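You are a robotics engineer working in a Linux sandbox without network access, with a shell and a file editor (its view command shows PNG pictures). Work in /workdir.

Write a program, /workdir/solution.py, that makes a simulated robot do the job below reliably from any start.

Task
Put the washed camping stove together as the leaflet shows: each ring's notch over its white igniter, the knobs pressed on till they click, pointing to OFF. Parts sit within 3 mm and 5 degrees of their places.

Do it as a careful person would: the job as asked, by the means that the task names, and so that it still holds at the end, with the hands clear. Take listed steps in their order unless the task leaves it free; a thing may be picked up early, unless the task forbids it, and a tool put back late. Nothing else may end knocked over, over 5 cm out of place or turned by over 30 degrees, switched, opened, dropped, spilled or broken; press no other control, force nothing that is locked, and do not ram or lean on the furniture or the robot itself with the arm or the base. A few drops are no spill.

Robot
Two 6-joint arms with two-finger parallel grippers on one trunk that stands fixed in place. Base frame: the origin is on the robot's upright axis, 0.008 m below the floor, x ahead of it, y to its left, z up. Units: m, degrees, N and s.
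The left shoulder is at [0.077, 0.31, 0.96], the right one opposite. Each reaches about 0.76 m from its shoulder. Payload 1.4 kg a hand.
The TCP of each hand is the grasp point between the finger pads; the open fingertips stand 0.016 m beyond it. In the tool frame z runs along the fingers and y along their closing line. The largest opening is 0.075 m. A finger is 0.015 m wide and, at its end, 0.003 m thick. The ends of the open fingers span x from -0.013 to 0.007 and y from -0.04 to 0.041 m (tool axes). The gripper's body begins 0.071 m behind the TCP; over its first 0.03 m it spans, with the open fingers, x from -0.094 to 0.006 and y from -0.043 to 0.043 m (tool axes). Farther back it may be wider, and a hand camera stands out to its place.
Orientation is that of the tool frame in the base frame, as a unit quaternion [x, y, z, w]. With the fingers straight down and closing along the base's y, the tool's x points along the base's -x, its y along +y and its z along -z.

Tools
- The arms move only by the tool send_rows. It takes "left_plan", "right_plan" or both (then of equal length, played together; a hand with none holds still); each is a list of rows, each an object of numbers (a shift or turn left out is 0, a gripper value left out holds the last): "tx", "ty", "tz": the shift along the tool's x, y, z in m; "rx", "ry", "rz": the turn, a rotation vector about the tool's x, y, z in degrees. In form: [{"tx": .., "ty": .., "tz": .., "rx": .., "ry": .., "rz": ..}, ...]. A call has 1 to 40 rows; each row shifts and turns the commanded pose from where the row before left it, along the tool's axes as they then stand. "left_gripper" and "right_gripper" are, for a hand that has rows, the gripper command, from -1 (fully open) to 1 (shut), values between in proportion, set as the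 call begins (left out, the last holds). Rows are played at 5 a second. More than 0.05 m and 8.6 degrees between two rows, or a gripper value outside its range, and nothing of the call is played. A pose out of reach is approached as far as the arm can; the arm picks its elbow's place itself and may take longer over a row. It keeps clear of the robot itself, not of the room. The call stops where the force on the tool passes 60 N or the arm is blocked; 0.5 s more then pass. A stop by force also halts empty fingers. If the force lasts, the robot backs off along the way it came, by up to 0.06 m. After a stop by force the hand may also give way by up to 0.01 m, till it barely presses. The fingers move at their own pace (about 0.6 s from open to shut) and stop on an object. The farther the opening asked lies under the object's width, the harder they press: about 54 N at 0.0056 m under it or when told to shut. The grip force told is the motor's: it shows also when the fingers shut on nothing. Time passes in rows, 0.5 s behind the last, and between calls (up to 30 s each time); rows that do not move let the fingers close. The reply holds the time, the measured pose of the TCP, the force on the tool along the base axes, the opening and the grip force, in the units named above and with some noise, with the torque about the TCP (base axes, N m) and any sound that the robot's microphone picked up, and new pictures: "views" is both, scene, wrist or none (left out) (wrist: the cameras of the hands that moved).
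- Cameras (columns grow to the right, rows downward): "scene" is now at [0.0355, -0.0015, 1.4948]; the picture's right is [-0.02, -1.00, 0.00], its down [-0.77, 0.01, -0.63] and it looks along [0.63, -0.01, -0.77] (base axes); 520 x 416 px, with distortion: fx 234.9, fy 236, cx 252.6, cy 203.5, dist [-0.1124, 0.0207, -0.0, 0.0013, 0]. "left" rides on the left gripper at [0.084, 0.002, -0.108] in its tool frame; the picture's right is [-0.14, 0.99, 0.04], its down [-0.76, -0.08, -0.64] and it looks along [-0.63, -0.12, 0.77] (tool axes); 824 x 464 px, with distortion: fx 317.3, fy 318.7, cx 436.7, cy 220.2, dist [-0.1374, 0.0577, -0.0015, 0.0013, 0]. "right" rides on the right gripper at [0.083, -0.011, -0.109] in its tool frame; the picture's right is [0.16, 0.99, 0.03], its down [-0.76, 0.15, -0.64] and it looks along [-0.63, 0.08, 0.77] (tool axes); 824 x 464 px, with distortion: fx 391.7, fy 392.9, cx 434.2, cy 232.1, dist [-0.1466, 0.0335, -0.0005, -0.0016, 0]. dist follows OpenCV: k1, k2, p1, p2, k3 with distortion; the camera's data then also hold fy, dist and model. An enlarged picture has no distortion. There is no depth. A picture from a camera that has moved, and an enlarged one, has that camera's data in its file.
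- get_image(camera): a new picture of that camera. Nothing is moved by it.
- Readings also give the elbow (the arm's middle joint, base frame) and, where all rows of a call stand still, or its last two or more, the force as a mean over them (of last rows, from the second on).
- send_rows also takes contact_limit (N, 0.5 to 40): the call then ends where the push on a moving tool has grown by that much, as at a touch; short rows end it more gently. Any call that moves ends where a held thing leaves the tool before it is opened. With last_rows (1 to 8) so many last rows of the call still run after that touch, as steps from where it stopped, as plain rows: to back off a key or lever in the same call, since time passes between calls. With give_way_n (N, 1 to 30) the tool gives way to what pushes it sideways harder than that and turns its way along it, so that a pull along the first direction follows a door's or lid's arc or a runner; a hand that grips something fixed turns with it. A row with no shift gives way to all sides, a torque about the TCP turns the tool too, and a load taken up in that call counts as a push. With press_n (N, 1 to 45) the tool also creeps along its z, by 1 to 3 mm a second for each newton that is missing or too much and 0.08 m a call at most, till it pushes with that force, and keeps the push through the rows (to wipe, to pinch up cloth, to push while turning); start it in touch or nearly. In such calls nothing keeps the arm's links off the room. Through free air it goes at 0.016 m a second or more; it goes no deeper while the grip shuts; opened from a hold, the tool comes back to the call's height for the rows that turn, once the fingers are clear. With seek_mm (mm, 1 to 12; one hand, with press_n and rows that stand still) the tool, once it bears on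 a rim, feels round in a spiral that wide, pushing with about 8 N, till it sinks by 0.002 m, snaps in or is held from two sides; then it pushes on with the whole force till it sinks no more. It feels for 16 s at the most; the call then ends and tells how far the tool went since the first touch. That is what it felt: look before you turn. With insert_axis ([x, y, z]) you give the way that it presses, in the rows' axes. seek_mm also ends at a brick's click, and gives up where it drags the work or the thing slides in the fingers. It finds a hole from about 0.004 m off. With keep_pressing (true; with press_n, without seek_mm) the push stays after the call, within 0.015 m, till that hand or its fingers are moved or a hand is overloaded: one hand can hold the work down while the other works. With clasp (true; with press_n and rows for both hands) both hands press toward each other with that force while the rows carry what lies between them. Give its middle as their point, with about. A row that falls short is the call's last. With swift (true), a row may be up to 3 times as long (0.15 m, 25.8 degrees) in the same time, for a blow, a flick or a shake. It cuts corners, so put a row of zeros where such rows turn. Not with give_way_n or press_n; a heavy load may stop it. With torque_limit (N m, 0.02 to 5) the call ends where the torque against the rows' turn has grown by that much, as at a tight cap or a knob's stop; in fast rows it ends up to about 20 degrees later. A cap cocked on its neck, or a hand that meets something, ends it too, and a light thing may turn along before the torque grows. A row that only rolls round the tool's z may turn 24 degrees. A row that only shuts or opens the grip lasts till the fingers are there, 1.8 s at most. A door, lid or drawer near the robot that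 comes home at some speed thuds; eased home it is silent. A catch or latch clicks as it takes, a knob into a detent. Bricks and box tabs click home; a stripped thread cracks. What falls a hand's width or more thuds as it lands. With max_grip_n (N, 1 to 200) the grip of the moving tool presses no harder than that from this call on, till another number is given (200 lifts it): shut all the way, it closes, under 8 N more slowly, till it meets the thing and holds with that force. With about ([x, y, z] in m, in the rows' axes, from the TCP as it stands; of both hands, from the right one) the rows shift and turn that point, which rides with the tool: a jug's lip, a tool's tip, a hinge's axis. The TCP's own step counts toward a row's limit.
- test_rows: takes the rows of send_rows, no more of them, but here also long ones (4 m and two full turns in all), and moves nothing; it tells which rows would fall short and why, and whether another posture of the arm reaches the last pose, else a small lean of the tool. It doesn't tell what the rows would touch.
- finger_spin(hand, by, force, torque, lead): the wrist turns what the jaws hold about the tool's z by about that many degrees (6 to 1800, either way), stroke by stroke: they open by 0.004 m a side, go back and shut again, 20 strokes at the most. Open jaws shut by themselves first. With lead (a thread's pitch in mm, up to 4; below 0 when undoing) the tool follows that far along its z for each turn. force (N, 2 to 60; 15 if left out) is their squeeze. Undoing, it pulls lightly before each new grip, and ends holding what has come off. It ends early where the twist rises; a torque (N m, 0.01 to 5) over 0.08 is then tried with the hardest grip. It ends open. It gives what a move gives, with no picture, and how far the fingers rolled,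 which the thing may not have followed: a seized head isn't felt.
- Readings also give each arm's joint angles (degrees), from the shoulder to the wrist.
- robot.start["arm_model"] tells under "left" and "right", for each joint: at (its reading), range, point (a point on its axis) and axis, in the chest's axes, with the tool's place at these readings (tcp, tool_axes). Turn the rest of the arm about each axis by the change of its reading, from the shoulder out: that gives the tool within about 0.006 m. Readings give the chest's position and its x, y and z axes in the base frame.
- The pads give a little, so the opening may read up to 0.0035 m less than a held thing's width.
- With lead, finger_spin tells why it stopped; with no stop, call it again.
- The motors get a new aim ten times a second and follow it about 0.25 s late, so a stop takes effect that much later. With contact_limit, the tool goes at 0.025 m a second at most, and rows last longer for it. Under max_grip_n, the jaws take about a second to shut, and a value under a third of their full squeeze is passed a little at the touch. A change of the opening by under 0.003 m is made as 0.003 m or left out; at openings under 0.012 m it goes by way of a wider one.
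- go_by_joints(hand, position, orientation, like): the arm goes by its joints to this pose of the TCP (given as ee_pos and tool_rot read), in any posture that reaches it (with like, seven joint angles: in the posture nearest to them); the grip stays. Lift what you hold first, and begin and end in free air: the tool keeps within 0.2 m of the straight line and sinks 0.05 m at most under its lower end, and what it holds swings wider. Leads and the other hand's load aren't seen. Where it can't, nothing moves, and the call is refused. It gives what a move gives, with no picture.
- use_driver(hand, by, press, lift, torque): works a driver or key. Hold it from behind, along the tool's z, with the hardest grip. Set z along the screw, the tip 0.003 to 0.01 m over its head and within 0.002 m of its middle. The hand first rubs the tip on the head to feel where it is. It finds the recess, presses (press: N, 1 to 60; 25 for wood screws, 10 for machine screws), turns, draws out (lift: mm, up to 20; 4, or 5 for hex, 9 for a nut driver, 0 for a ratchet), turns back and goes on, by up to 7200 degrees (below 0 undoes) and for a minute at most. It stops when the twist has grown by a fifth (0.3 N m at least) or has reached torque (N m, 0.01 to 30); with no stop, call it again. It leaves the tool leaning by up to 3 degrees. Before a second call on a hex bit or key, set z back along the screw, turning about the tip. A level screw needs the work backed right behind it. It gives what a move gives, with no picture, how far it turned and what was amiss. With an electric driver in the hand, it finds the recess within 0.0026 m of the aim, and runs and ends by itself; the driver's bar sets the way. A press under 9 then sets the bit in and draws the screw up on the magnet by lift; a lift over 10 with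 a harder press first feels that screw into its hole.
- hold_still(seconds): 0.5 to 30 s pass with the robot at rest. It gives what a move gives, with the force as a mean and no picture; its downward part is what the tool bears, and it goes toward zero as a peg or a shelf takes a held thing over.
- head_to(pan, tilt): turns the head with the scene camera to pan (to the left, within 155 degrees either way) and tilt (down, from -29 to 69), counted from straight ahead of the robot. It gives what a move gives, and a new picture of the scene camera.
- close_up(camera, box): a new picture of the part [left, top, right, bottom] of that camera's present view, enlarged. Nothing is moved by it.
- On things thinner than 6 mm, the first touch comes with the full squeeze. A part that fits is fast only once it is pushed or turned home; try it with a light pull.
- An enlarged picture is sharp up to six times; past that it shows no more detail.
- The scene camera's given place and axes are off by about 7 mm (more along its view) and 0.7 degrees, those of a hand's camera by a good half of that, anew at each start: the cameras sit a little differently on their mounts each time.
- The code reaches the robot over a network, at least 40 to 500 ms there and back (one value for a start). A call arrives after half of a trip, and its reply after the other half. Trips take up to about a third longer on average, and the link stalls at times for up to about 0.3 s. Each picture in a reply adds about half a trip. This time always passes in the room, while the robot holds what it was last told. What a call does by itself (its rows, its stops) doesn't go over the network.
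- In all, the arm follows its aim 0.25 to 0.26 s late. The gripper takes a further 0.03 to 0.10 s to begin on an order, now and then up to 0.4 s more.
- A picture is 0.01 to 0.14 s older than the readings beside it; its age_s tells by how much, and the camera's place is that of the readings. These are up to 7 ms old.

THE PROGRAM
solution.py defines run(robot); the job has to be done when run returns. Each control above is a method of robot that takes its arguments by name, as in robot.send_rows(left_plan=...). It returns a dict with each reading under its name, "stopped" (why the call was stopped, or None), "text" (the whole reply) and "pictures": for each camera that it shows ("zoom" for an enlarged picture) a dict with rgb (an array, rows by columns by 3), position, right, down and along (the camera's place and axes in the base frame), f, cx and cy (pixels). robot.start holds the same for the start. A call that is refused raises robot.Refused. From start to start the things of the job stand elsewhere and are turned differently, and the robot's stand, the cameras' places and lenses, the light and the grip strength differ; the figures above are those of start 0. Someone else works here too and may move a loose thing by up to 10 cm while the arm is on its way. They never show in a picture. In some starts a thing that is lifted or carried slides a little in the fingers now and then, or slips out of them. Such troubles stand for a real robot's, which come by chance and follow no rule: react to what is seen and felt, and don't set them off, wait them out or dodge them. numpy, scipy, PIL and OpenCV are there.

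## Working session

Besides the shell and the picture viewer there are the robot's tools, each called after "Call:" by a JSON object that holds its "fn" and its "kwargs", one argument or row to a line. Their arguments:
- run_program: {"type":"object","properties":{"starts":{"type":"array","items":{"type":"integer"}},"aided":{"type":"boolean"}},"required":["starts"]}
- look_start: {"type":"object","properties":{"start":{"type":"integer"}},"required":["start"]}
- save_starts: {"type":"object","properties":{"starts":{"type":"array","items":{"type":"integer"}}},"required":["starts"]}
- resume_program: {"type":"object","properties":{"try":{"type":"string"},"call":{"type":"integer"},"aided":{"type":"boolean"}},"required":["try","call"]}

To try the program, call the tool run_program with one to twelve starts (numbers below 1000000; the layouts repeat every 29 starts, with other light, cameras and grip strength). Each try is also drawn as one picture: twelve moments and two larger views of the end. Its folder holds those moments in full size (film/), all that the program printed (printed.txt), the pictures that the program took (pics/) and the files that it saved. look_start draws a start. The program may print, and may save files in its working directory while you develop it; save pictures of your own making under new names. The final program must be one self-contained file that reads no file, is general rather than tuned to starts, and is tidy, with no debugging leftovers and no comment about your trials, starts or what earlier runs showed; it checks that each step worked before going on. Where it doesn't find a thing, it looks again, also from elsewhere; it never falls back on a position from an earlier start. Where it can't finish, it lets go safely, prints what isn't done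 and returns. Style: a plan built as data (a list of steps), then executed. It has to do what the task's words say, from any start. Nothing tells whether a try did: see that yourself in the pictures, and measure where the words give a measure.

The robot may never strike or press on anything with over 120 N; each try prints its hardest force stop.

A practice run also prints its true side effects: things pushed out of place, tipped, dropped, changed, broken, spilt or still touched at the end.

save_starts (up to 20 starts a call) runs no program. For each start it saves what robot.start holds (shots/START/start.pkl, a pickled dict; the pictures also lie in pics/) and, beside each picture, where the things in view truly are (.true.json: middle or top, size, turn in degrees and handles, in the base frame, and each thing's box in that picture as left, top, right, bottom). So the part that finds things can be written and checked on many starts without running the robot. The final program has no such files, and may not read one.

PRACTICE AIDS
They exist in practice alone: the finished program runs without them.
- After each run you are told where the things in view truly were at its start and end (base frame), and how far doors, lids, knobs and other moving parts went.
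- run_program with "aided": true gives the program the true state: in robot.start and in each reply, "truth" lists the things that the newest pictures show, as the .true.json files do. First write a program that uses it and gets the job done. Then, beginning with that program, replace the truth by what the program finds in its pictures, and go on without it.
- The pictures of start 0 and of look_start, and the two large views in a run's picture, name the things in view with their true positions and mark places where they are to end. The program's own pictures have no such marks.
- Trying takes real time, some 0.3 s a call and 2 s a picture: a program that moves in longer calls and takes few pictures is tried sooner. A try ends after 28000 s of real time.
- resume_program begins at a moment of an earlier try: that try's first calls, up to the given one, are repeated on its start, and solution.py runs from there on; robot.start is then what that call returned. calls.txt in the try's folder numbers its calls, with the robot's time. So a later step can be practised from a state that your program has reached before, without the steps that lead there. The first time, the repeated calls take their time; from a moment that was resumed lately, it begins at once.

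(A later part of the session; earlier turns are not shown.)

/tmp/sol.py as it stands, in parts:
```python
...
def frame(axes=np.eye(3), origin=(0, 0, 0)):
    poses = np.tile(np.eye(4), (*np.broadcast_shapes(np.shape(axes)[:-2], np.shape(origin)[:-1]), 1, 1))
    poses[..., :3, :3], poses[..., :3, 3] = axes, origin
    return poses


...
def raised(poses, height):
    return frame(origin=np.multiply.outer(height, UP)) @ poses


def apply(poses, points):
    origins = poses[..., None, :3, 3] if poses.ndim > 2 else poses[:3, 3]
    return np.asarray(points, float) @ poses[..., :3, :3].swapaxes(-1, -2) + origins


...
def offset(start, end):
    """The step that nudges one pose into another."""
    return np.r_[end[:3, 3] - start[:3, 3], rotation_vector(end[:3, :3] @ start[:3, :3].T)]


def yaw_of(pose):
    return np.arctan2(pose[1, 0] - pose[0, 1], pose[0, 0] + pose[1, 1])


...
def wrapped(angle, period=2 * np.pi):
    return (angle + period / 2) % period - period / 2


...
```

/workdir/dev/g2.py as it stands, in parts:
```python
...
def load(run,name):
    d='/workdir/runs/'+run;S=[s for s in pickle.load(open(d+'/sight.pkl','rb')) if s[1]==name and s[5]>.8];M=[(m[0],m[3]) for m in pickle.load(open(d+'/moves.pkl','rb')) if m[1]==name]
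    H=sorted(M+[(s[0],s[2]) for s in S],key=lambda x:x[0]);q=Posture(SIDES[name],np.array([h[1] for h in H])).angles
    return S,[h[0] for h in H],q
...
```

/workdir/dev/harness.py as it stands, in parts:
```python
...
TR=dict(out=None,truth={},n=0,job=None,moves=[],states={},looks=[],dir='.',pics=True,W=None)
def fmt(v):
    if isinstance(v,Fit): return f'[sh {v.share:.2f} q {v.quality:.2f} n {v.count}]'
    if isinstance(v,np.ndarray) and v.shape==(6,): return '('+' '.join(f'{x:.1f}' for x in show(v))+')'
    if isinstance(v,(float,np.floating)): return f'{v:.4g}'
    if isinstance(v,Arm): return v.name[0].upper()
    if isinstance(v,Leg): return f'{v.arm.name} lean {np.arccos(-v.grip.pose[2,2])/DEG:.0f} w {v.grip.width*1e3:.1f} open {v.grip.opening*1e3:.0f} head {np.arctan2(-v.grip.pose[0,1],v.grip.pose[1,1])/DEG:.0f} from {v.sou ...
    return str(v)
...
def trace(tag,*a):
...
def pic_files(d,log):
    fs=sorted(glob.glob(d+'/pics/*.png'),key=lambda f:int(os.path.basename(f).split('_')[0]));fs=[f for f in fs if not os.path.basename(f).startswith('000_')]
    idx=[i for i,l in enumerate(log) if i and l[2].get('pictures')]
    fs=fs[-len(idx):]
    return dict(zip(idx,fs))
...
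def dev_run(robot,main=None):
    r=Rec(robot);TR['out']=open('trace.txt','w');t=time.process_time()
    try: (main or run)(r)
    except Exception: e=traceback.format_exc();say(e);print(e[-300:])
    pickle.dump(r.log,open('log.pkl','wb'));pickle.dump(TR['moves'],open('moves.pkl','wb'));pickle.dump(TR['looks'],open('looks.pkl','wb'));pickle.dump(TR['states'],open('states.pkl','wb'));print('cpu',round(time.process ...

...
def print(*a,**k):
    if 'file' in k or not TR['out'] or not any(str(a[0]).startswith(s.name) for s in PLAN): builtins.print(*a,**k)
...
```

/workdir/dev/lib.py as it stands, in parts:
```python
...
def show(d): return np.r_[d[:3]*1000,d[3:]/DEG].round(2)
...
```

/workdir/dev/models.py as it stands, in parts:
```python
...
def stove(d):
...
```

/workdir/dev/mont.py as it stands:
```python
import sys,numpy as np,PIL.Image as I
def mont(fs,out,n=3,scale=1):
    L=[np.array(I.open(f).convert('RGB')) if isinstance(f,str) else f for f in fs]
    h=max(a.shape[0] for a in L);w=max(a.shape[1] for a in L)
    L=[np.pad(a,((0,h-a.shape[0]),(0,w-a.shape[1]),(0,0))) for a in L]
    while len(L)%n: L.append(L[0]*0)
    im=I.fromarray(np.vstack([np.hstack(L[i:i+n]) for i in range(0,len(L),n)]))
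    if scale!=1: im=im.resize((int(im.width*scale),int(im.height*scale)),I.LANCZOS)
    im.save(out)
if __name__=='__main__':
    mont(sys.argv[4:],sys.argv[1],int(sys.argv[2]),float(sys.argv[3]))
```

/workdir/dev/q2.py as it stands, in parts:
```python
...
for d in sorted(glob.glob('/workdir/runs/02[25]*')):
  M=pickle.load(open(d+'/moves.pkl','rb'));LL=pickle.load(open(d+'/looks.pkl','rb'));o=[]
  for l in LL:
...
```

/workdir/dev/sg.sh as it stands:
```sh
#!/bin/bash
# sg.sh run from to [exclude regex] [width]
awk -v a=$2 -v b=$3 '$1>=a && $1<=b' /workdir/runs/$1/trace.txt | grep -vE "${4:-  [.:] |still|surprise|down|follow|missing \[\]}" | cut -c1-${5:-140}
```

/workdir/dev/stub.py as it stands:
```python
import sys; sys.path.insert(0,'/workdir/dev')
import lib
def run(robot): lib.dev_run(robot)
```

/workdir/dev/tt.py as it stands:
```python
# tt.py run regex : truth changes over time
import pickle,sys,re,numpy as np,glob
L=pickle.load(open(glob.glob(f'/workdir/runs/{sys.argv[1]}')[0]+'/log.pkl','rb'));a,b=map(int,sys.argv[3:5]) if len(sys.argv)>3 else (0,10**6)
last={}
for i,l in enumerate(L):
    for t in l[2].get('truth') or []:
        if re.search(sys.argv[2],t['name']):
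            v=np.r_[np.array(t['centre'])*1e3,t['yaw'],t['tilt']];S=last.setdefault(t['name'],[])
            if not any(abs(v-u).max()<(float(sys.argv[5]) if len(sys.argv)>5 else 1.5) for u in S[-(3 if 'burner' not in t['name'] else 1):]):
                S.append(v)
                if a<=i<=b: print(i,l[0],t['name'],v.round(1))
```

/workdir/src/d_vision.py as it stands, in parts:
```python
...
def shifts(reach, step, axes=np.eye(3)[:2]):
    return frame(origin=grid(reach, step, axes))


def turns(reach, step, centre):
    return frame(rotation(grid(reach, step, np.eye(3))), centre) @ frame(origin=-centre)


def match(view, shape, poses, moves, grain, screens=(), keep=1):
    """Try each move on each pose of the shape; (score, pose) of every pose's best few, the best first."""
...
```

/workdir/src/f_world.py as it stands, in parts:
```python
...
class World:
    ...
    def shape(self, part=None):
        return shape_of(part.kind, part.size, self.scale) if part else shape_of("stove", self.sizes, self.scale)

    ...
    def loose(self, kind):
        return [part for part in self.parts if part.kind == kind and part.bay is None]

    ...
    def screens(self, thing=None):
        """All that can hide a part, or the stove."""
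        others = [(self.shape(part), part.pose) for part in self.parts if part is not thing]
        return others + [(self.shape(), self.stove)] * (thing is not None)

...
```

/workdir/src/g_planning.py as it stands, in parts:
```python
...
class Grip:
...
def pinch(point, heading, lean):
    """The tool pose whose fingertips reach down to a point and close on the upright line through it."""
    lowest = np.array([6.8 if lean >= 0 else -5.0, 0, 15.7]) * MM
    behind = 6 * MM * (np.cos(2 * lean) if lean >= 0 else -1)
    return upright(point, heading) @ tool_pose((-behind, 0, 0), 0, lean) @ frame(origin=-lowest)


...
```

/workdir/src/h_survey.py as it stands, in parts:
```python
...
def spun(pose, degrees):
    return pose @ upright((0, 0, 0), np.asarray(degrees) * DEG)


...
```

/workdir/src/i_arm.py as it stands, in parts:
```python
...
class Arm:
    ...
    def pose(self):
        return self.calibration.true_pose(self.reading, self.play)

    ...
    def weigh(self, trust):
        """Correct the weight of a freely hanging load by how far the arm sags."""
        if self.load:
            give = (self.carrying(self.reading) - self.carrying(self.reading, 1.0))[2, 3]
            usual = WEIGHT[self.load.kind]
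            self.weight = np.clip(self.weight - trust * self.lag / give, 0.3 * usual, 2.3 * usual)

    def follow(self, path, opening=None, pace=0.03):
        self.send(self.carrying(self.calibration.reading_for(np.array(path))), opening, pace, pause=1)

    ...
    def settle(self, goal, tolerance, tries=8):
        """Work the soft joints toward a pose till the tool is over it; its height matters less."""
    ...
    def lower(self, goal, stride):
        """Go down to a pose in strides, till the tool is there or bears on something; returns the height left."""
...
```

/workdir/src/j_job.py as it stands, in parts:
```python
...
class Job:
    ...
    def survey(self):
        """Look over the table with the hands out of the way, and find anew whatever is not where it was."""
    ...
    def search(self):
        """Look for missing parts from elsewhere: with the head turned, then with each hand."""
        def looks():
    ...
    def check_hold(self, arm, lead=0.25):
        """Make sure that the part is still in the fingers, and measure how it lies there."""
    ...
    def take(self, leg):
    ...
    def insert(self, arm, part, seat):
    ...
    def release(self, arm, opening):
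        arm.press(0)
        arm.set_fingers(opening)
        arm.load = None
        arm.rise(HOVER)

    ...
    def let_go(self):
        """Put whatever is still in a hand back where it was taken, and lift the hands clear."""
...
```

```bash
cd /workdir; dev/sg.sh 026_start5 418 545 "  [:] |still|surprise|follow|missing \[\]|lead|margin|down|^(4[45][0-9]|5[23][0-9])   " 135; cd dev; python tt.py 026_start5 "large burner ring" 300 700
```

```text
418   . L 2 lag (1.0 -2.5 -4.9 -0.3 0.2 -0.4) F [2. 2. 1.] w 0.02   
419   . L 1 lag (1.2 -1.0 -4.5 -0.1 -0.1 -0.3) F [0. 1. 0.] w 0.02   
420   . L 1 lag (0.9 -1.3 -4.2 -0.2 -0.0 -0.5) F [-1. -1.  2.] w 0.0085 {'left_gripper': 1.0}  
420 width 0.0085 0.008101
421   . L 5 lag (14.3 8.7 26.0 2.2 -3.9 -0.5) F [ 1.  2. -6.] w 0.0085   
422   . L 4 lag (23.4 14.9 44.4 3.9 -6.6 -0.3) F [ 0.  0. -8.] w 0.0085   
423   . L 5 lag (37.0 23.7 60.6 6.6 -10.5 -0.8) F [ -1.  -1. -11.] w 0.0085   
424 stove L [sh 0.98 q 0.85 n 51] (-7.8 2.1 0.5 -0.3 0.7 0.5)
424 hold support [sh 0.93 q 0.88 n 145] moved (-0.8 -0.3 -0.9 -0.2 1.1 -0.2) truth-est [ 0.3  0.2 -1.9] yaw 0.5 tilt 4/3.3
425   . L 28 lag (40.5 -2.0 52.0 -0.2 -12.6 1.0) F [  0.   1. -10.] w 0.0085   
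426 stove L [sh 0.94 q 0.84 n 218] (-1.8 -0.3 -1.3 0.1 0.6 -0.3)
426 hold support [sh 0.93 q 0.86 n 148] moved (-2.4 -0.6 -2.4 -0.6 3.0 0.0) truth-est [ 0.8 -0.2 -1.3] yaw -0.6 tilt 5/4.8
427   . L 2 lag (43.2 -3.0 66.7 -0.7 -14.1 0.9) F [  4.  -2. -10.] w 0.0085   
428   . L 1 lag (44.2 -4.2 65.3 -0.8 -14.3 0.9) F [  6.  -1. -10.] w 0.0085   
429   . L 1 lag (45.6 -2.9 66.5 -0.9 -14.5 1.2) F [  1.  -1. -10.] w 0.0085   
430   . L 1 lag (45.8 -2.8 66.5 -0.9 -14.3 1.1) F [  1.  -0. -10.] w 0.0085   
431 stove L [sh 0.76 q 0.66 n 166] (-0.1 1.0 -0.6 0.1 0.2 0.1)
431 hold support [sh 0.95 q 0.87 n 148] moved (-1.9 -0.4 -1.7 -0.5 2.2 -0.0) truth-est [ 0.8 -0.  -1.2] yaw 0.1 tilt 2/2.2
432   . L 1 lag (46.1 -3.3 70.0 -0.7 -14.8 1.0) F [  0.   0. -10.] w 0.0085   
433   . L 1 lag (47.1 -2.8 71.2 -0.7 -14.8 1.1) F [  6.  -1. -10.] w 0.0085   
434   . L 1 lag (48.0 -3.1 71.5 -0.6 -14.8 1.1) F [  1.  -0. -10.] w 0.0085   
435   . L 1 lag (47.4 -2.8 67.6 -0.9 -14.7 1.1) F [ -2.   1. -10.] w 0.0085   
436 stove L [sh 0.98 q 0.86 n 150] (-0.0 -0.4 0.2 -0.0 0.0 -0.1)
436 hold support [sh 0.89 q 0.83 n 137] moved (-2.3 -0.6 -2.5 -0.7 3.0 0.0) truth-est [ 0.6  0.6 -1.7] yaw 0.1 tilt 3/2.8
437   . L 1 lag (45.2 -3.3 70.5 -0.5 -14.6 1.4) F [  4.  -2. -10.] w 0.0085   
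438   . L 1 lag (46.1 -4.3 72.3 -0.7 -15.0 1.4) F [  2.  -0. -10.] w 0.0085   
439   . L 1 lag (47.0 -4.7 72.2 -0.9 -15.3 1.3) F [ 1.  0. -9.] w 0.0085   
440 stove L [sh 0.92 q 0.80 n 148] (-0.1 -0.1 -0.4 0.1 0.1 -0.1)
440 hold support [sh 0.92 q 0.85 n 141] moved (-1.9 -0.5 -1.8 -0.6 2.3 0.0) truth-est [ 0.7  0.3 -2. ] yaw -0.0 tilt 3/2.6
454 seek (3.8 2.2 5.6 0.5 -3.3 0.4)
457 stove L [sh 0.96 q 0.82 n 124] (0.1 -0.4 0.3 0.1 -0.1 -0.1)
457 hold support [sh 0.77 q 0.71 n 118] moved (-3.0 -0.5 -3.4 -0.8 4.1 0.0) truth-est [ 1.2  0.4 -1.9] yaw -0.2 tilt 0/0.3
457 foot 0.001357 (1.0 -0.4 0.9 -0.1 0.3 0.2)
460   . L 6 lag (1.7 -0.6 4.9 -0.2 -0.5 -0.1) F [ 2. -0. -1.] w 0.0205   
461   . L 6 lag (0.3 -0.3 -5.2 -0.4 0.4 0.2) F [-0.  1.  0.] w 0.0205   
462 stove L [sh 0.97 q 0.87 n 146] (0.4 -0.5 1.4 -0.2 -0.3 0.0)
462 spot support [sh 0.78 q 0.73 n 99] moved (1.0 -0.4 0.1 0.0 -0.0 0.1) truth-est [ 0.4  0.5 -1.1] yaw -0.1 tilt 0/0.0
462 seated support (1.0 -0.4 0.1 0.0 -0.0 0.1) True
463   . L 33 lag (-1.9 0.3 0.0 -0.2 0.0 -0.3) F [-0.  0.  0.] w 0.0205   
467 leg support 0 left lean 55 w 8.1 open 20 head -0 from [0.66 0.69] to [0.58 0.39] last True
468   . L 21 lag (3.8 0.9 -4.4 0.2 -0.4 -0.6) F [-2. -1. -1.] w 0.0205 {'left_gripper': 0.46397436402949277}  
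469 stove L [sh 1.00 q 0.87 n 33] (-3.3 7.7 4.3 -0.7 1.5 -0.6)
470 spot support [sh 0.97 q 0.92 n 163] moved (-1.8 -0.0 1.8 -0.1 0.0 0.0) truth-est [ 1.  -1.1 -2.3] yaw -0.4 tilt 0/0.2
471   . L 8 lag (1.1 0.9 -3.1 0.1 -0.4 -0.1) F [-0. -1.  0.] w 0.0205   
472 spot support [sh 0.94 q 0.89 n 173] moved (0.8 -6.1 1.8 -0.0 -0.2 -0.5) truth-est [ 0.2  4.9 -4.1] yaw 0.1 tilt 0/0.4
473   . L 2 lag (2.3 -2.1 -2.0 -0.2 -0.3 -0.5) F [0. 0. 1.] w 0.0205   
474   . L 1 lag (2.4 -3.0 -1.1 -0.1 -0.2 -0.6) F [ 1.  1. -0.] w 0.0205   
475   . L 1 lag (4.2 -1.0 4.1 0.2 -0.4 -0.5) F [-0. -1.  0.] w 0.0205   
476   . L 1 lag (3.1 0.2 4.0 0.3 -0.4 -0.4) F [-2. -1. -1.] w 0.0205   
477   . L 1 lag (3.2 0.1 3.0 0.2 -0.4 -0.4) F [ 5.  4. -1.] w 0.0205   
478   . L 2 lag (2.0 0.7 -5.6 0.0 -0.2 -0.5) F [-2. -1. -0.] w 0.0205   
479   . L 2 lag (0.8 -0.3 -7.3 -0.1 0.2 -0.3) F [-1.  0.  1.] w 0.0205   
480   . L 2 lag (0.3 0.3 -6.1 -0.0 0.1 -0.2) F [-2. -2.  0.] w 0.0205   
481   . L 1 lag (0.5 -2.0 -7.0 -0.1 0.2 -0.8) F [ 3.  2. -0.] w 0.0085 {'left_gripper': 1.0}  
481 width 0.0085 0.008101
482   . L 8 lag (20.0 11.4 49.9 4.3 -6.3 -1.0) F [-1. -1. -6.] w 0.0085   
483   . L 4 lag (26.6 15.0 70.0 5.3 -8.9 -0.8) F [ 1.  0. -8.] w 0.0085   
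484   . L 4 lag (37.6 21.0 94.4 7.9 -12.9 -1.3) F [-0.  0. -9.] w 0.0085   
485 hold support [sh 0.78 q 0.73 n 121] moved (-0.0 0.1 0.1 0.6 -0.0 0.1) truth-est [-2.5  1.9 -6.8] yaw 0.3 tilt 3/2.0
486   . L 29 lag (30.9 -0.1 48.3 0.2 -10.9 -0.8) F [-1. -0. -5.] w 0.0085   
487 stove L [sh 0.81 q 0.72 n 64] (-0.6 1.5 -1.8 0.1 0.6 0.2)
487 hold support [sh 0.76 q 0.72 n 114] moved (-30.4 -7.3 -26.7 -8.4 32.2 0.7) truth-est [ 0.9  0.3 -0.8] yaw 0.7 tilt 28/28.1
487 SETBACK the support has slid too far in the fingers
488   . L 7 lag (39.9 6.1 85.2 2.2 -15.7 0.4) F [  6.   2. -16.] w 0.0085   
489   . L 29 lag (19.9 15.0 41.8 5.8 -7.0 -0.3) F [-1. -0. -4.] w 0.0085   
490   . L 3 lag (2.0 0.0 3.8 0.4 -0.2 -0.2) F [2. 3. 0.] w 0.0085   
491   . L 1 lag (2.2 0.3 4.5 0.5 -0.4 -0.1) F [ 2.  2. -1.] w 0.0166 {'left_gripper': 0.5599999999999999}  
492   . L 5 lag (1.6 0.4 8.1 0.3 -0.4 0.1) F [ 0.  1. -0.] w 0.0166   
493   . L 24 lag (-0.7 -1.8 0.5 -0.0 0.4 0.1) F [0. 0. 0.] w 0.0166   
499 leg support 2 right lean 50 w 8.1 open 20 head -0 from [ 0.71 -0.18] to [0.66 0.06] last True
500   . R 40 lag (2.2 -0.5 -1.4 -0.3 -0.2 -0.1) F [-4. -1. -0.] w 0.0198 {'right_gripper': 0.46397436402949277}  
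501 stove R [sh 1.00 q 0.90 n 21] (-5.8 -9.8 2.6 0.4 1.7 1.0)
502 spot support [sh 0.96 q 0.90 n 174] moved (4.5 -0.6 4.0 -0.1 -0.3 0.1) truth-est [-5.2  1.1 -5.4] yaw 0.1 tilt 0/0.6
503   . R 6 lag (-2.0 -0.9 -7.8 -0.6 0.2 0.1) F [ 0. -0.  1.] w 0.0198   
504 spot support [sh 0.95 q 0.91 n 177] moved (-1.6 -0.2 -1.5 -0.0 0.1 0.0) truth-est [-3.7  1.3 -3.9] yaw 0.1 tilt 0/0.5
505   . R 2 lag (-1.0 -0.7 -5.7 -0.6 0.4 0.2) F [1. 0. 1.] w 0.0198   
506   . R 1 lag (0.1 0.1 -3.8 -0.2 0.2 0.2) F [-1. -0.  2.] w 0.0198   
507   . R 2 lag (0.6 0.8 -4.3 -0.2 0.2 0.2) F [ 1.  1. -0.] w 0.0198   
508   . R 1 lag (2.0 1.5 -1.6 -0.1 -0.1 0.2) F [-1. -1. -1.] w 0.0198   
509   . R 1 lag (-0.1 0.6 -3.3 -0.1 -0.2 0.2) F [-2. -1.  1.] w 0.0198   
510   . R 1 lag (-0.0 0.5 0.3 0.0 -0.2 0.1) F [ 4.  2. -2.] w 0.0198   
511   . R 1 lag (0.2 1.1 1.0 0.1 -0.2 0.3) F [1. 2. 0.] w 0.0085 {'right_gripper': 1.0}  
511 width 0.0085 0.008101
512   . R 7 lag (22.9 4.9 46.5 1.9 -7.5 -0.6) F [-0.  0. -4.] w 0.0085   
513   . R 4 lag (29.8 5.1 67.2 1.9 -10.3 -0.7) F [ 1.  1. -7.] w 0.0085   
514   . R 4 lag (41.0 6.6 91.5 3.0 -14.8 -1.1) F [ 1.  1. -9.] w 0.0085   
515 hold support [sh 0.76 q 0.72 n 115] moved (0.5 0.1 1.0 0.1 -0.8 -0.1) truth-est [ -5.2   1.7 -10.3] yaw 0.2 tilt 2/0.9
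516   . R 20 lag (33.1 16.7 102.8 9.7 -15.0 -1.8) F [ 5.  4. -9.] w 0.0085   
517 stove R [sh 0.25 q 0.16 n 29] (0.9 -2.5 3.3 -0.1 1.3 2.0)
517 hold support [sh 0.69 q 0.63 n 104] moved (-0.6 -0.3 -0.4 -0.5 0.6 -0.1) truth-est [ -9.5  -0.7 -12.2] yaw -0.1 tilt 3/1.4
518   . R 2 lag (33.1 15.0 107.5 9.4 -14.7 -1.9) F [  6.   5. -10.] w 0.0085   
519   . R 1 lag (31.2 14.2 102.7 8.9 -14.3 -2.1) F [ 0.  0. -8.] w 0.0085   
526 stove R [sh 0.16 q 0.07 n 14] (-3.3 -1.4 2.0 0.0 1.5 0.6)
526 hold support [sh 0.70 q 0.64 n 96] moved (-0.1 -0.0 -0.1 -0.0 0.2 0.0) truth-est [-8.7 -0.  -9.9] yaw -0.1 tilt 1/0.2
536 seek (-3.0 6.0 13.1 1.5 0.6 0.5)
538 stove R [sh 0.21 q 0.14 n 20] (1.0 0.6 -0.9 -0.4 -0.0 -1.4)
538 hold support [sh 0.68 q 0.63 n 95] moved (-0.7 -0.1 -0.7 -0.1 0.8 0.0) truth-est [-7.6 -0.5 -8.2] yaw 0.6 tilt 3/2.0
538 foot 0.01547 (-2.2 3.7 12.2 1.4 1.4 0.4)
540 stove R [sh 0.23 q 0.12 n 21] (5.5 0.7 2.0 0.1 3.7 0.8)
540 hold support [sh 0.69 q 0.63 n 95] moved (0.1 0.1 0.0 0.0 -0.0 0.0) truth-est [-7.7 -0.7 -9.7] yaw 0.7 tilt 3/1.7
541   . R 1 lag (24.5 8.6 72.9 5.6 -10.8 -1.9) F [ 2.  1. -6.] w 0.0085   
542   . R 1 lag (24.0 8.0 70.1 5.4 -10.5 -2.1) F [ 2.  2. -3.] w 0.0085   
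543 stove R [sh 0.20 q 0.07 n 13] (-6.3 -3.5 1.5 0.2 1.6 1.6)
543 hold support [sh 0.72 q 0.66 n 99] moved (-0.0 0.3 0.0 0.3 0.0 0.1) truth-est [-7.4  1.1 -9.3] yaw 0.6 tilt 1/0.6
544   . R 1 lag (24.9 6.3 67.4 5.0 -10.1 -2.3) F [ 2.  1. -7.] w 0.0085   
545   . R 1 lag (24.8 5.7 64.9 4.7 -9.7 -2.5) F [ 0. -0. -7.] w 0.0085   
488 send_rows large burner ring [660.  64. 812. -77.   0.]
578 send_rows large burner ring [683.  -8. 821. 112. 180.]
```

```bash
cd /workdir; sed -n 76,115p src/c_models.py; cd dev; python - <<'E'
from lib import *
d='/workdir/runs/026_start5/'
ims=[cv2.resize(cv2.imread(d+f)[...,::-1],None,fx=.62,fy=.62,interpolation=cv2.INTER_AREA) for f in('o517_stove.jpg','o526_stove.jpg','o487_hold.jpg','o436_hold.jpg')]
mont(ims,'/workdir/v/a.png',2)
E
```

```text
def knob_shape():
    """A knob with its white pointer toward +y."""
    def bar(radius, z):
        corner = circle(radius, 8, (3.2, 13.25))[:3]
        half = np.r_[corner, corner[::-1] * [-1, 1]]
        return level(np.r_[half, -half], z)

    shape = Shape()
    shape.add_turned([(18, 0.4), (18, 9.55), (16, 11.75)], corners=48)
    shape.add_loft([bar(2.77, 11), bar(2.77, 21.85), bar(1.96, 23.8), bar(0.3, 24.6)], pieces=(3, 3))
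    shape.add_mark(level(rectangle(-1.57, 1.57, 1.9, 14.1), 25), LIGHT, pieces=5)
    return shape


def support_shape():
    shape = Shape()
    bars = ((rectangle(57.75, 64.25, -64.25, 64.25), 0.3, 6.95, (14, 1)),
            (rectangle(54.1, 64.0, -3.75, 3.75), 2.0, 44.2, (1, 6)),
            (rectangle(21.6, 64.0, -3.75, 3.75), 36.3, 44.2, (6, 2)))
    for side, (outline, foot, top, pieces) in itertools.product(range(4), bars):
        turn = upright((0, 0, 0), side * np.pi / 2)
        shape.add_loft([apply(turn, level(outline, z)) for z in (foot, top)], pieces=pieces)
    shape.edges = shape.edges[norm(shape.edges[:, 3:6], axis=1) > 1.0 * MM]
    return shape


@functools.lru_cache(maxsize=None)
def finger_shape(width):
    """Both fingers and the body behind them, in the tool frame."""
    shape, half = Shape(), width / MM / 2
    for side in (1, -1):
        stack = [level(rectangle(back, front, *sorted([side * (half + inner), side * (half + outer)])), z)
                 for z, back, front, inner, outer in FINGER_SECTIONS]
        shape.add_loft(stack, pieces=(3, 10), solid=False)
        for lower, upper in zip(stack, stack[1:]):
            shape.add_block(np.r_[lower, upper])
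    shape.edges = shape.edges[(shape.edges[:, 2] > -52.9 * MM) & (shape.edges[:, 0] > -40 * MM)]
    shape.add_block(np.vstack([level(rectangle(-96, 7, -half - 27, half + 27), z) for z in (-200, -54)]))
    return shape
```

View /workdir/v/a.png

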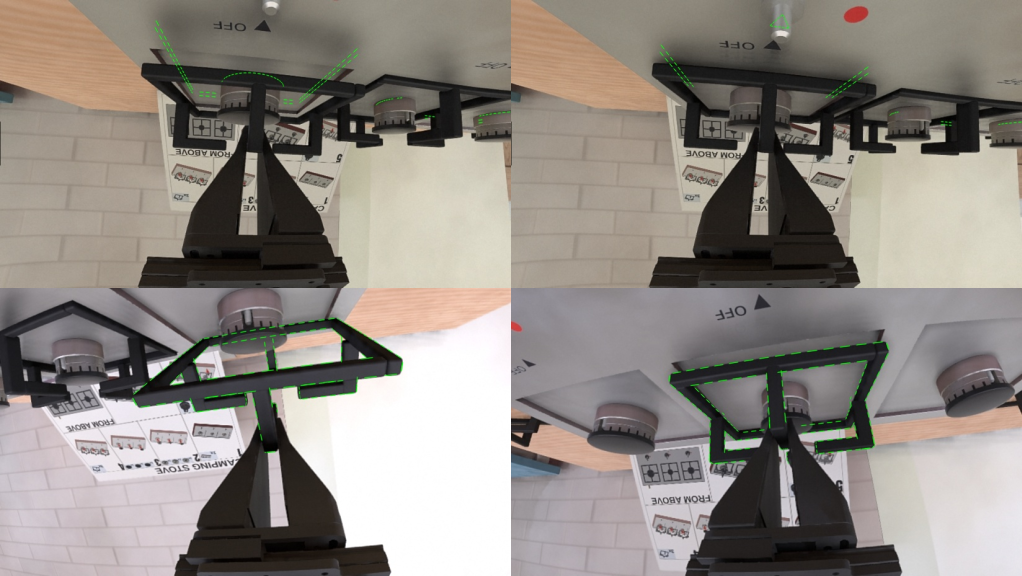

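```bash
cd /workdir; grep -E "^[0-9]+ leg sup" runs/026_start5/trace.txt | cut -c1-100; cat dev/resume.txt; head -3 runs/026_start5/calls.txt | cut -c1-150
cat > solution.py <<'E'
import sys; sys.path.insert(0,'/workdir/dev')
import lib
from lib import *
def main(robot):
    job=Job(robot);w=job.world;arm=job.arms[0];TR['pics']=False
    part=min([p for p in w.loose('support') if p.pose[1,3]>0],key=lambda p:p.pose[0,3]);home=part.pose
    for short,height,lean in [(41,33,27),(41,30,27),(41,24,27),(41,18,27),(30,32.5,27),(34,27,27),(41,31,55),(30,32.5,55),(41,24,55),(50,24,55),(59,31,55),(55,18,45),(55,18,20)]:
        grip=Grip(pinch((-short*w.mm,0,height*w.mm),0,lean*DEG),lean*DEG,7.5*w.mm,.02,0)
        src=min(spun(part.pose,[0,90,180,270]),key=lambda P:abs(wrapped(yaw_of(P)-.4)))
        try:
            job.take(Leg(part,arm,grip,src,src,False))
            h0=inv(job.taken_at[0])@job.taken_at[1];h1=arm.hold
            tip=apply(inv(src)@job.taken_at[0],np.array([6.8,0,15.7])*MM)/w.mm
            P=arm.pose
            arm.follow([raised(P,.06),raised(P,.02)]*4);job.check_hold(arm)
            print((short,height,lean),'tip',tip.round(1),'swivel',show(offset(h0,h1))[4],show(offset(h1,arm.hold))[4],'w',arm.width,round(arm.weight,1))
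            arm.weigh(.5);goal=job.taken_at[1]
            arm.settle(raised(goal,.01)@inv(arm.hold),.003,3);arm.lower(goal@inv(arm.hold),.006);job.release(arm,.02);part.pose=goal
        except Setback as e:
            print((short,height,lean),e);job.let_go();job.survey()
def run(robot): lib.dev_run(robot,main)
E
```

```text
411 leg support 1 left lean 27 w 8.1 open 20 head -0 from [0.5  0.65] to [0.62 0.22] last True
467 leg support 0 left lean 55 w 8.1 open 20 head -0 from [0.66 0.69] to [0.58 0.39] last True
499 leg support 2 right lean 50 w 8.1 open 20 head -0 from [ 0.71 -0.18] to [0.66 0.06] last True
022_start0 487
1 4.5 s send_rows
2 7.9 s send_rows
3 9.3 s head_to
```

```bash
cd /workdir; echo "026_start5 411" > dev/resume.txt
```

```text
(no output)
```

Call:
{"fn": "resume_program", "kwargs": {
  "try": "026_start5",
  "call": 411,
  "aided": true
}}

```text
start 5: the program ran to its end; ended at 935 s after 285 calls; force stops 0; side effects: none; picture: runs/027_start5/film.png
truly, at the start (base frame, m): medium burner ring middle [0.535, -0.291, 0.754], turned 179.0 degrees; medium burner cap middle [0.352, 0.496, 0.746], turned -176.0 degrees; pan support middle [0.499, 0.655, 0.764], turned 12.0 degrees; small burner ring middle [0.405, 0.064, 0.754], turned -39.0 degrees; small burner cap middle [0.41, -0.002, 0.746], turned 77.0 degrees; pan support middle [0.663, 0.691, 0.764], turned -166.0 degrees; large burner ring middle [0.462, -0.154, 0.754], turned 1.0 degrees; large burner cap middle [0.411, 0.179, 0.746], turned 142.0 degrees; pan support middle [0.709, -0.172, 0.764], turned -6.0 degrees; stove knob middle [0.514, 0.525, 0.754], turned -23.0 degrees; stove knob middle [0.368, 0.391, 0.754], turned -2.0 degrees;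 stove knob middle [0.446, -0.067, 0.754], turned -168.0 degrees; camping stove middle [0.596, 0.221, 0.781], turned -76.0 degrees
truly, at the end (base frame, m): medium burner ring middle [0.58, 0.389, 0.812], turned -76.0 degrees; medium burner cap middle [0.579, 0.389, 0.825], turned -132.0 degrees; pan support middle [0.459, 0.628, 0.764], turned 5.0 degrees; small burner ring middle [0.621, 0.227, 0.812], turned -76.0 degrees; small burner cap middle [0.622, 0.227, 0.825], turned 75.0 degrees; pan support middle [0.663, 0.691, 0.764], turned -166.0 degrees; large burner ring middle [0.661, 0.064, 0.812], turned -77.0 degrees; large burner cap middle [0.66, 0.064, 0.825], turned 81.0 degrees; pan support middle [0.709, -0.172, 0.764], turned -6.0 degrees; stove knob middle [0.514, 0.525, 0.754], turned -23.0 degrees; stove knob middle [0.368, 0.391, 0.754], turned -2.0 degrees; stove knob middle [0.446, -0.067, 0.754], turned -168.0 degrees; camping stove middle [0.596, 0.221, 0.781], turned -76.0 degrees
(41, 33, 27) tip [-45.1  -0.   33.9] swivel -0.31 0.47 w 0.0085 9.2
(41, 30, 27) tip [-44.    0.7  29.7] swivel 1.13 1.89 w 0.0085 9.2
(41, 24, 27) tip [-41.5   0.5  22.4] swivel 10.88 24.72 w 0.0085 9.2
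(41, 18, 27) tip [-52.2   0.5  17.1] swivel 12.13 33.72 w 0.0083 9.2
(30, 32.5, 27) the support is not where it was
(34, 27, 27) tip [-38.6  -0.1  29.5] swivel -0.83 0.05 w 0.0085 9.2
(41, 31, 55) tip [-39.    1.2  30.9] swivel -0.2 2.69 w 0.0085 9.2
(30, 32.5, 55) tip [-28.    0.5  31.9] swivel -1.28 0.01 w 0.0085 9.2
(41, 24, 55) tip [-38.9  -0.5  21.6] swivel 5.84 19.16 w 0.0085 8.8
(50, 24, 55) the support is not where it was
(59, 31, 55) tip [-59.2   1.4  32.9] swivel 3.96 23.74 w 0.0085 8.9
(55, 18, 45) the support is not where it was
(55, 18, 20) tip [-60.1  -0.1  19.5] swivel 2.26 4.07 w 0.0085 9.2
cpu 15
```

```bash
cd /workdir/dev; cp stub.py ../solution.py; cat > s5.py <<'E'
from lib import *
run='026_start5';d='/workdir/runs/'+run;L=pickle.load(open(d+'/log.pkl','rb'));F=pic_files(d,L)
ims=[]
for l in looks(run,lambda l:l['n'] in(517,526,538,540,543)):
    v=l['view'];w=l['world'];p=l['part'];p.pose=l['pose'];w.parts.append(p);sc=[l['fingers'],*w.screens()];c=l['tool'][:3,3]
    t=time.time();ms=match(v,w.shape(),turns(2*DEG,2*DEG,c)@w.stove,shifts(16*MM,4*MM,np.eye(3)),2*MM,sc)
    fs=[fit([v],w.shape(),w.stove,[.02]*3+[.1]*3,np.array([6,4,4,2,2,1,1])*MM,sc,frame(origin=c),P) for _,P in ms[:8]]
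    fs.sort(key=lambda f:-f.share);print(l['n'],round(time.time()-t,1),*[fmt(f)+fmt(offset(l['tool'],w.stove@inv(f.pose)@l['tool'])) for f in(fs[0],fs[3],fs[7])])
E
python s5.py
cat > fx.py <<'E'
from lib import *
# hidden flex: change of the pose error between the loaded and the unloaded sighting at a seat
X=[];Y=[]
for d in sorted(glob.glob('/workdir/runs/02[2567]*')):
  M=pickle.load(open(d+'/moves.pkl','rb'));LL=[l for l in pickle.load(open(d+'/looks.pkl','rb')) if l['kind']=='support']
  def err(l):
    m=[m for m in M if m[0]<l['n']][-1];mid=apply(l['pose'],[0,0,22.1*l['scale']*MM]);T=[t for t in l['truth'] if 'support' in t['name']]
    if not T: return None
    t=min(T,key=lambda t:norm(t['centre']-mid));loc=apply(inv(l['tool']),mid)
    return t['centre']-apply(m[3],loc),apply(m[2],loc)-apply(m[3],loc)
  for a,b in zip(LL,LL[1:]):
    if a['tag']=='spot' and b['tag']=='hold' and err(a) and err(b):
      e=np.subtract(err(b),err(a))*1e3;X.append((os.path.basename(d),e))
for r in sorted({x[0] for x in X}):
  E=np.array([x[1] for x in X if x[0]==r]);print(r,(E[:,0,2]/E[:,1,2]).round(2),E[:,1,2].round())
E
python fx.py
```

```text
517 0.5 [sh 0.84 q 0.73 n 74](-9.1 -1.6 -9.2 -0.1 1.3 -0.1) [sh 0.84 q 0.73 n 74](-9.1 -1.6 -9.2 -0.1 1.3 -0.1) [sh 0.56 q 0.42 n 68](-1.9 6.0 -9.1 -2.6 0.9 0.1)
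526 0.5 [sh 0.76 q 0.64 n 59](-8.2 -0.5 -7.4 0.1 1.1 -0.1) [sh 0.34 q 0.27 n 31](-19.8 -4.1 -14.1 0.2 -1.7 0.6) [sh 0.27 q 0.20 n 25](-25.1 -12.2 -11.4 1.0 -1.7 1.3)
538 0.5 [sh 0.41 q 0.29 n 29](-0.4 0.9 -8.0 -1.7 -0.1 -0.3) [sh 0.37 q 0.25 n 27](2.8 1.0 -8.9 -1.7 -0.3 -0.5) [sh 0.26 q 0.19 n 28](-12.4 -5.7 -14.5 1.2 -1.5 3.5)
540 0.5 [sh 0.82 q 0.67 n 61](-7.1 -0.9 -7.8 0.1 1.1 -0.1) [sh 0.33 q 0.18 n 42](-3.5 -4.2 -21.8 3.0 -0.1 4.4) [sh 0.24 q 0.12 n 16](-8.1 0.7 -14.6 -0.4 0.1 -6.5)
543 0.5 [sh 0.75 q 0.59 n 63](-7.2 0.3 -6.8 0.1 1.0 0.1) [sh 0.47 q 0.33 n 46](0.2 2.1 -8.6 0.4 1.0 1.3) [sh 0.26 q 0.19 n 26](-4.9 5.3 -16.8 1.1 -2.8 0.8)
022_start0 [-0.05 -0.07 -0.03] [28. 40. 37.]
022_start1 [-0.07 -0.01 -0.07] [29. 45. 76.]
022_start21 [-0.03 -0.07 -0.04] [31. 35. 59.]
022_start24 [-0.1  -0.02 -0.04] [28. 51. 63.]
022_start27 [-0.09 -0.06 -0.05] [35. 63. 66.]
025_start2 [-0.07 -0.06 -0.05] [ 47.  86. 123.]
025_start21 [-0.04 -0.07 -0.03] [31. 35. 49.]
025_start3 [-0.06 -0.05 -0.07 -0.06 -0.05] [45. 31. 91. 35. 63.]
025_start4 [-0.04 -0.07 -0.05] [21. 39. 69.]
025_start5 [-0.02] [79.]
025_start6 [-0.06 -0.05 -0.06] [42. 48. 49.]
026_start11 [-0.07 -0.04 -0.04] [25. 29. 64.]
026_start12 [-0.06 -0.05 -0.08] [27. 33. 53.]
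026_start13 [-0.03 -0.   -0.03] [24. 20. 39.]
026_start14 [-0.06 -0.06 -0.04] [18. 27. 33.]
026_start5 [-0.03 -0.02 -0.05] [ 76. 112. 113.]
026_start7 [-0.   -0.03 -0.08] [21. 65. 81.]
026_start8 [-0.03 -0.04 -0.04] [23. 41. 71.]
026_start9 [-0.09 -0.08 -0.03] [23. 36. 61.]
027_start5 [-0.03 -0.03 -0.03 -0.05 -0.02 -0.03 -0.03 -0.02 -0.04 -0.03] [75. 76. 68. 55. 70. 92. 92. 78. 80. 64.]
```

```bash
cd /workdir/dev; cat > ns.py <<'E'
import glob,re,sys
for f in sorted(glob.glob(f'/workdir/runs/{sys.argv[1]}*/trace.txt')):
    leg=None
    for l in open(f):
        w=l.split()
        if len(w)<2: continue
        if w[1]=='leg': leg=' '.join(w[:8]);seen=[];holds=0
        if w[1]=='hold': holds+=1
        if w[1]=='stove' and leg and holds:
            m=re.search(r'sh (\S+) q \S+ n (\d+)',l);seen.append((float(m[1]),int(m[2])))
        if w[1]=='down' and leg and holds>1:
            if sum(s>.7 and n>40 for s,n in seen)<1 and holds>2: print(f.split('/')[-2],leg,seen)
            leg=None
E
python ns.py "02[256]"; cd ..; dev/sg.sh 026_start9 364 400 "  [.] |still|surprise|follow|missing \[\]|margin|down|stove" 150 | grep -v "  : " ; cd dev; python tt.py 026_start9 "cap|support" 366 375
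```

```text
026_start5 499 leg support 2 right lean 50 w [(0.25, 29), (0.16, 14)]
368 hold medium cap [sh 0.95 q 0.81 n 52] moved (0.1 0.0 0.8 0.1 0.0 0.0) truth-est [-0.7  0.5 -0.9] yaw 0.0 tilt 0/0.1
369 SETBACK the left arm stopped in row 5 (left hand): the held thing left the tool; the commanded pose is now the measured one
380 lead medium cap [0.34 0.39 0.75] [sh 0.93 q 0.86 n 62]
380 leg medium cap 0 left lean 20 w 53.6 open 66 head -0 from [0.34 0.39] to [0.59 0.31] last True
383 spot medium cap [sh 0.96 q 0.84 n 65] moved (-0.1 -0.8 -0.0 0.0 -0.4 0.0) truth-est [-0.7  0.4 -0.4] yaw 0.0 tilt 0/0.3
386 spot medium cap [sh 0.97 q 0.84 n 66] moved (0.4 -0.0 0.1 -0.0 -0.1 0.0) truth-est [-1.1  0.5 -0.5] yaw 0.0 tilt 0/0.3
390 width 0.0524 0.0536
395 hold medium cap [sh 0.98 q 0.90 n 52] moved (0.0 0.0 0.8 0.3 0.1 0.0) truth-est [-0.  -0.1 -0.7] yaw 0.0 tilt 0/0.2
398 hold medium cap [sh 1.00 q 0.91 n 53] moved (0.0 -0.0 -0.0 0.0 0.0 0.0) truth-est [-0.   0.4 -1.4] yaw 0.0 tilt 1/0.4
369 send_rows medium burner cap [333. 391. 742.   0.   0.]
```

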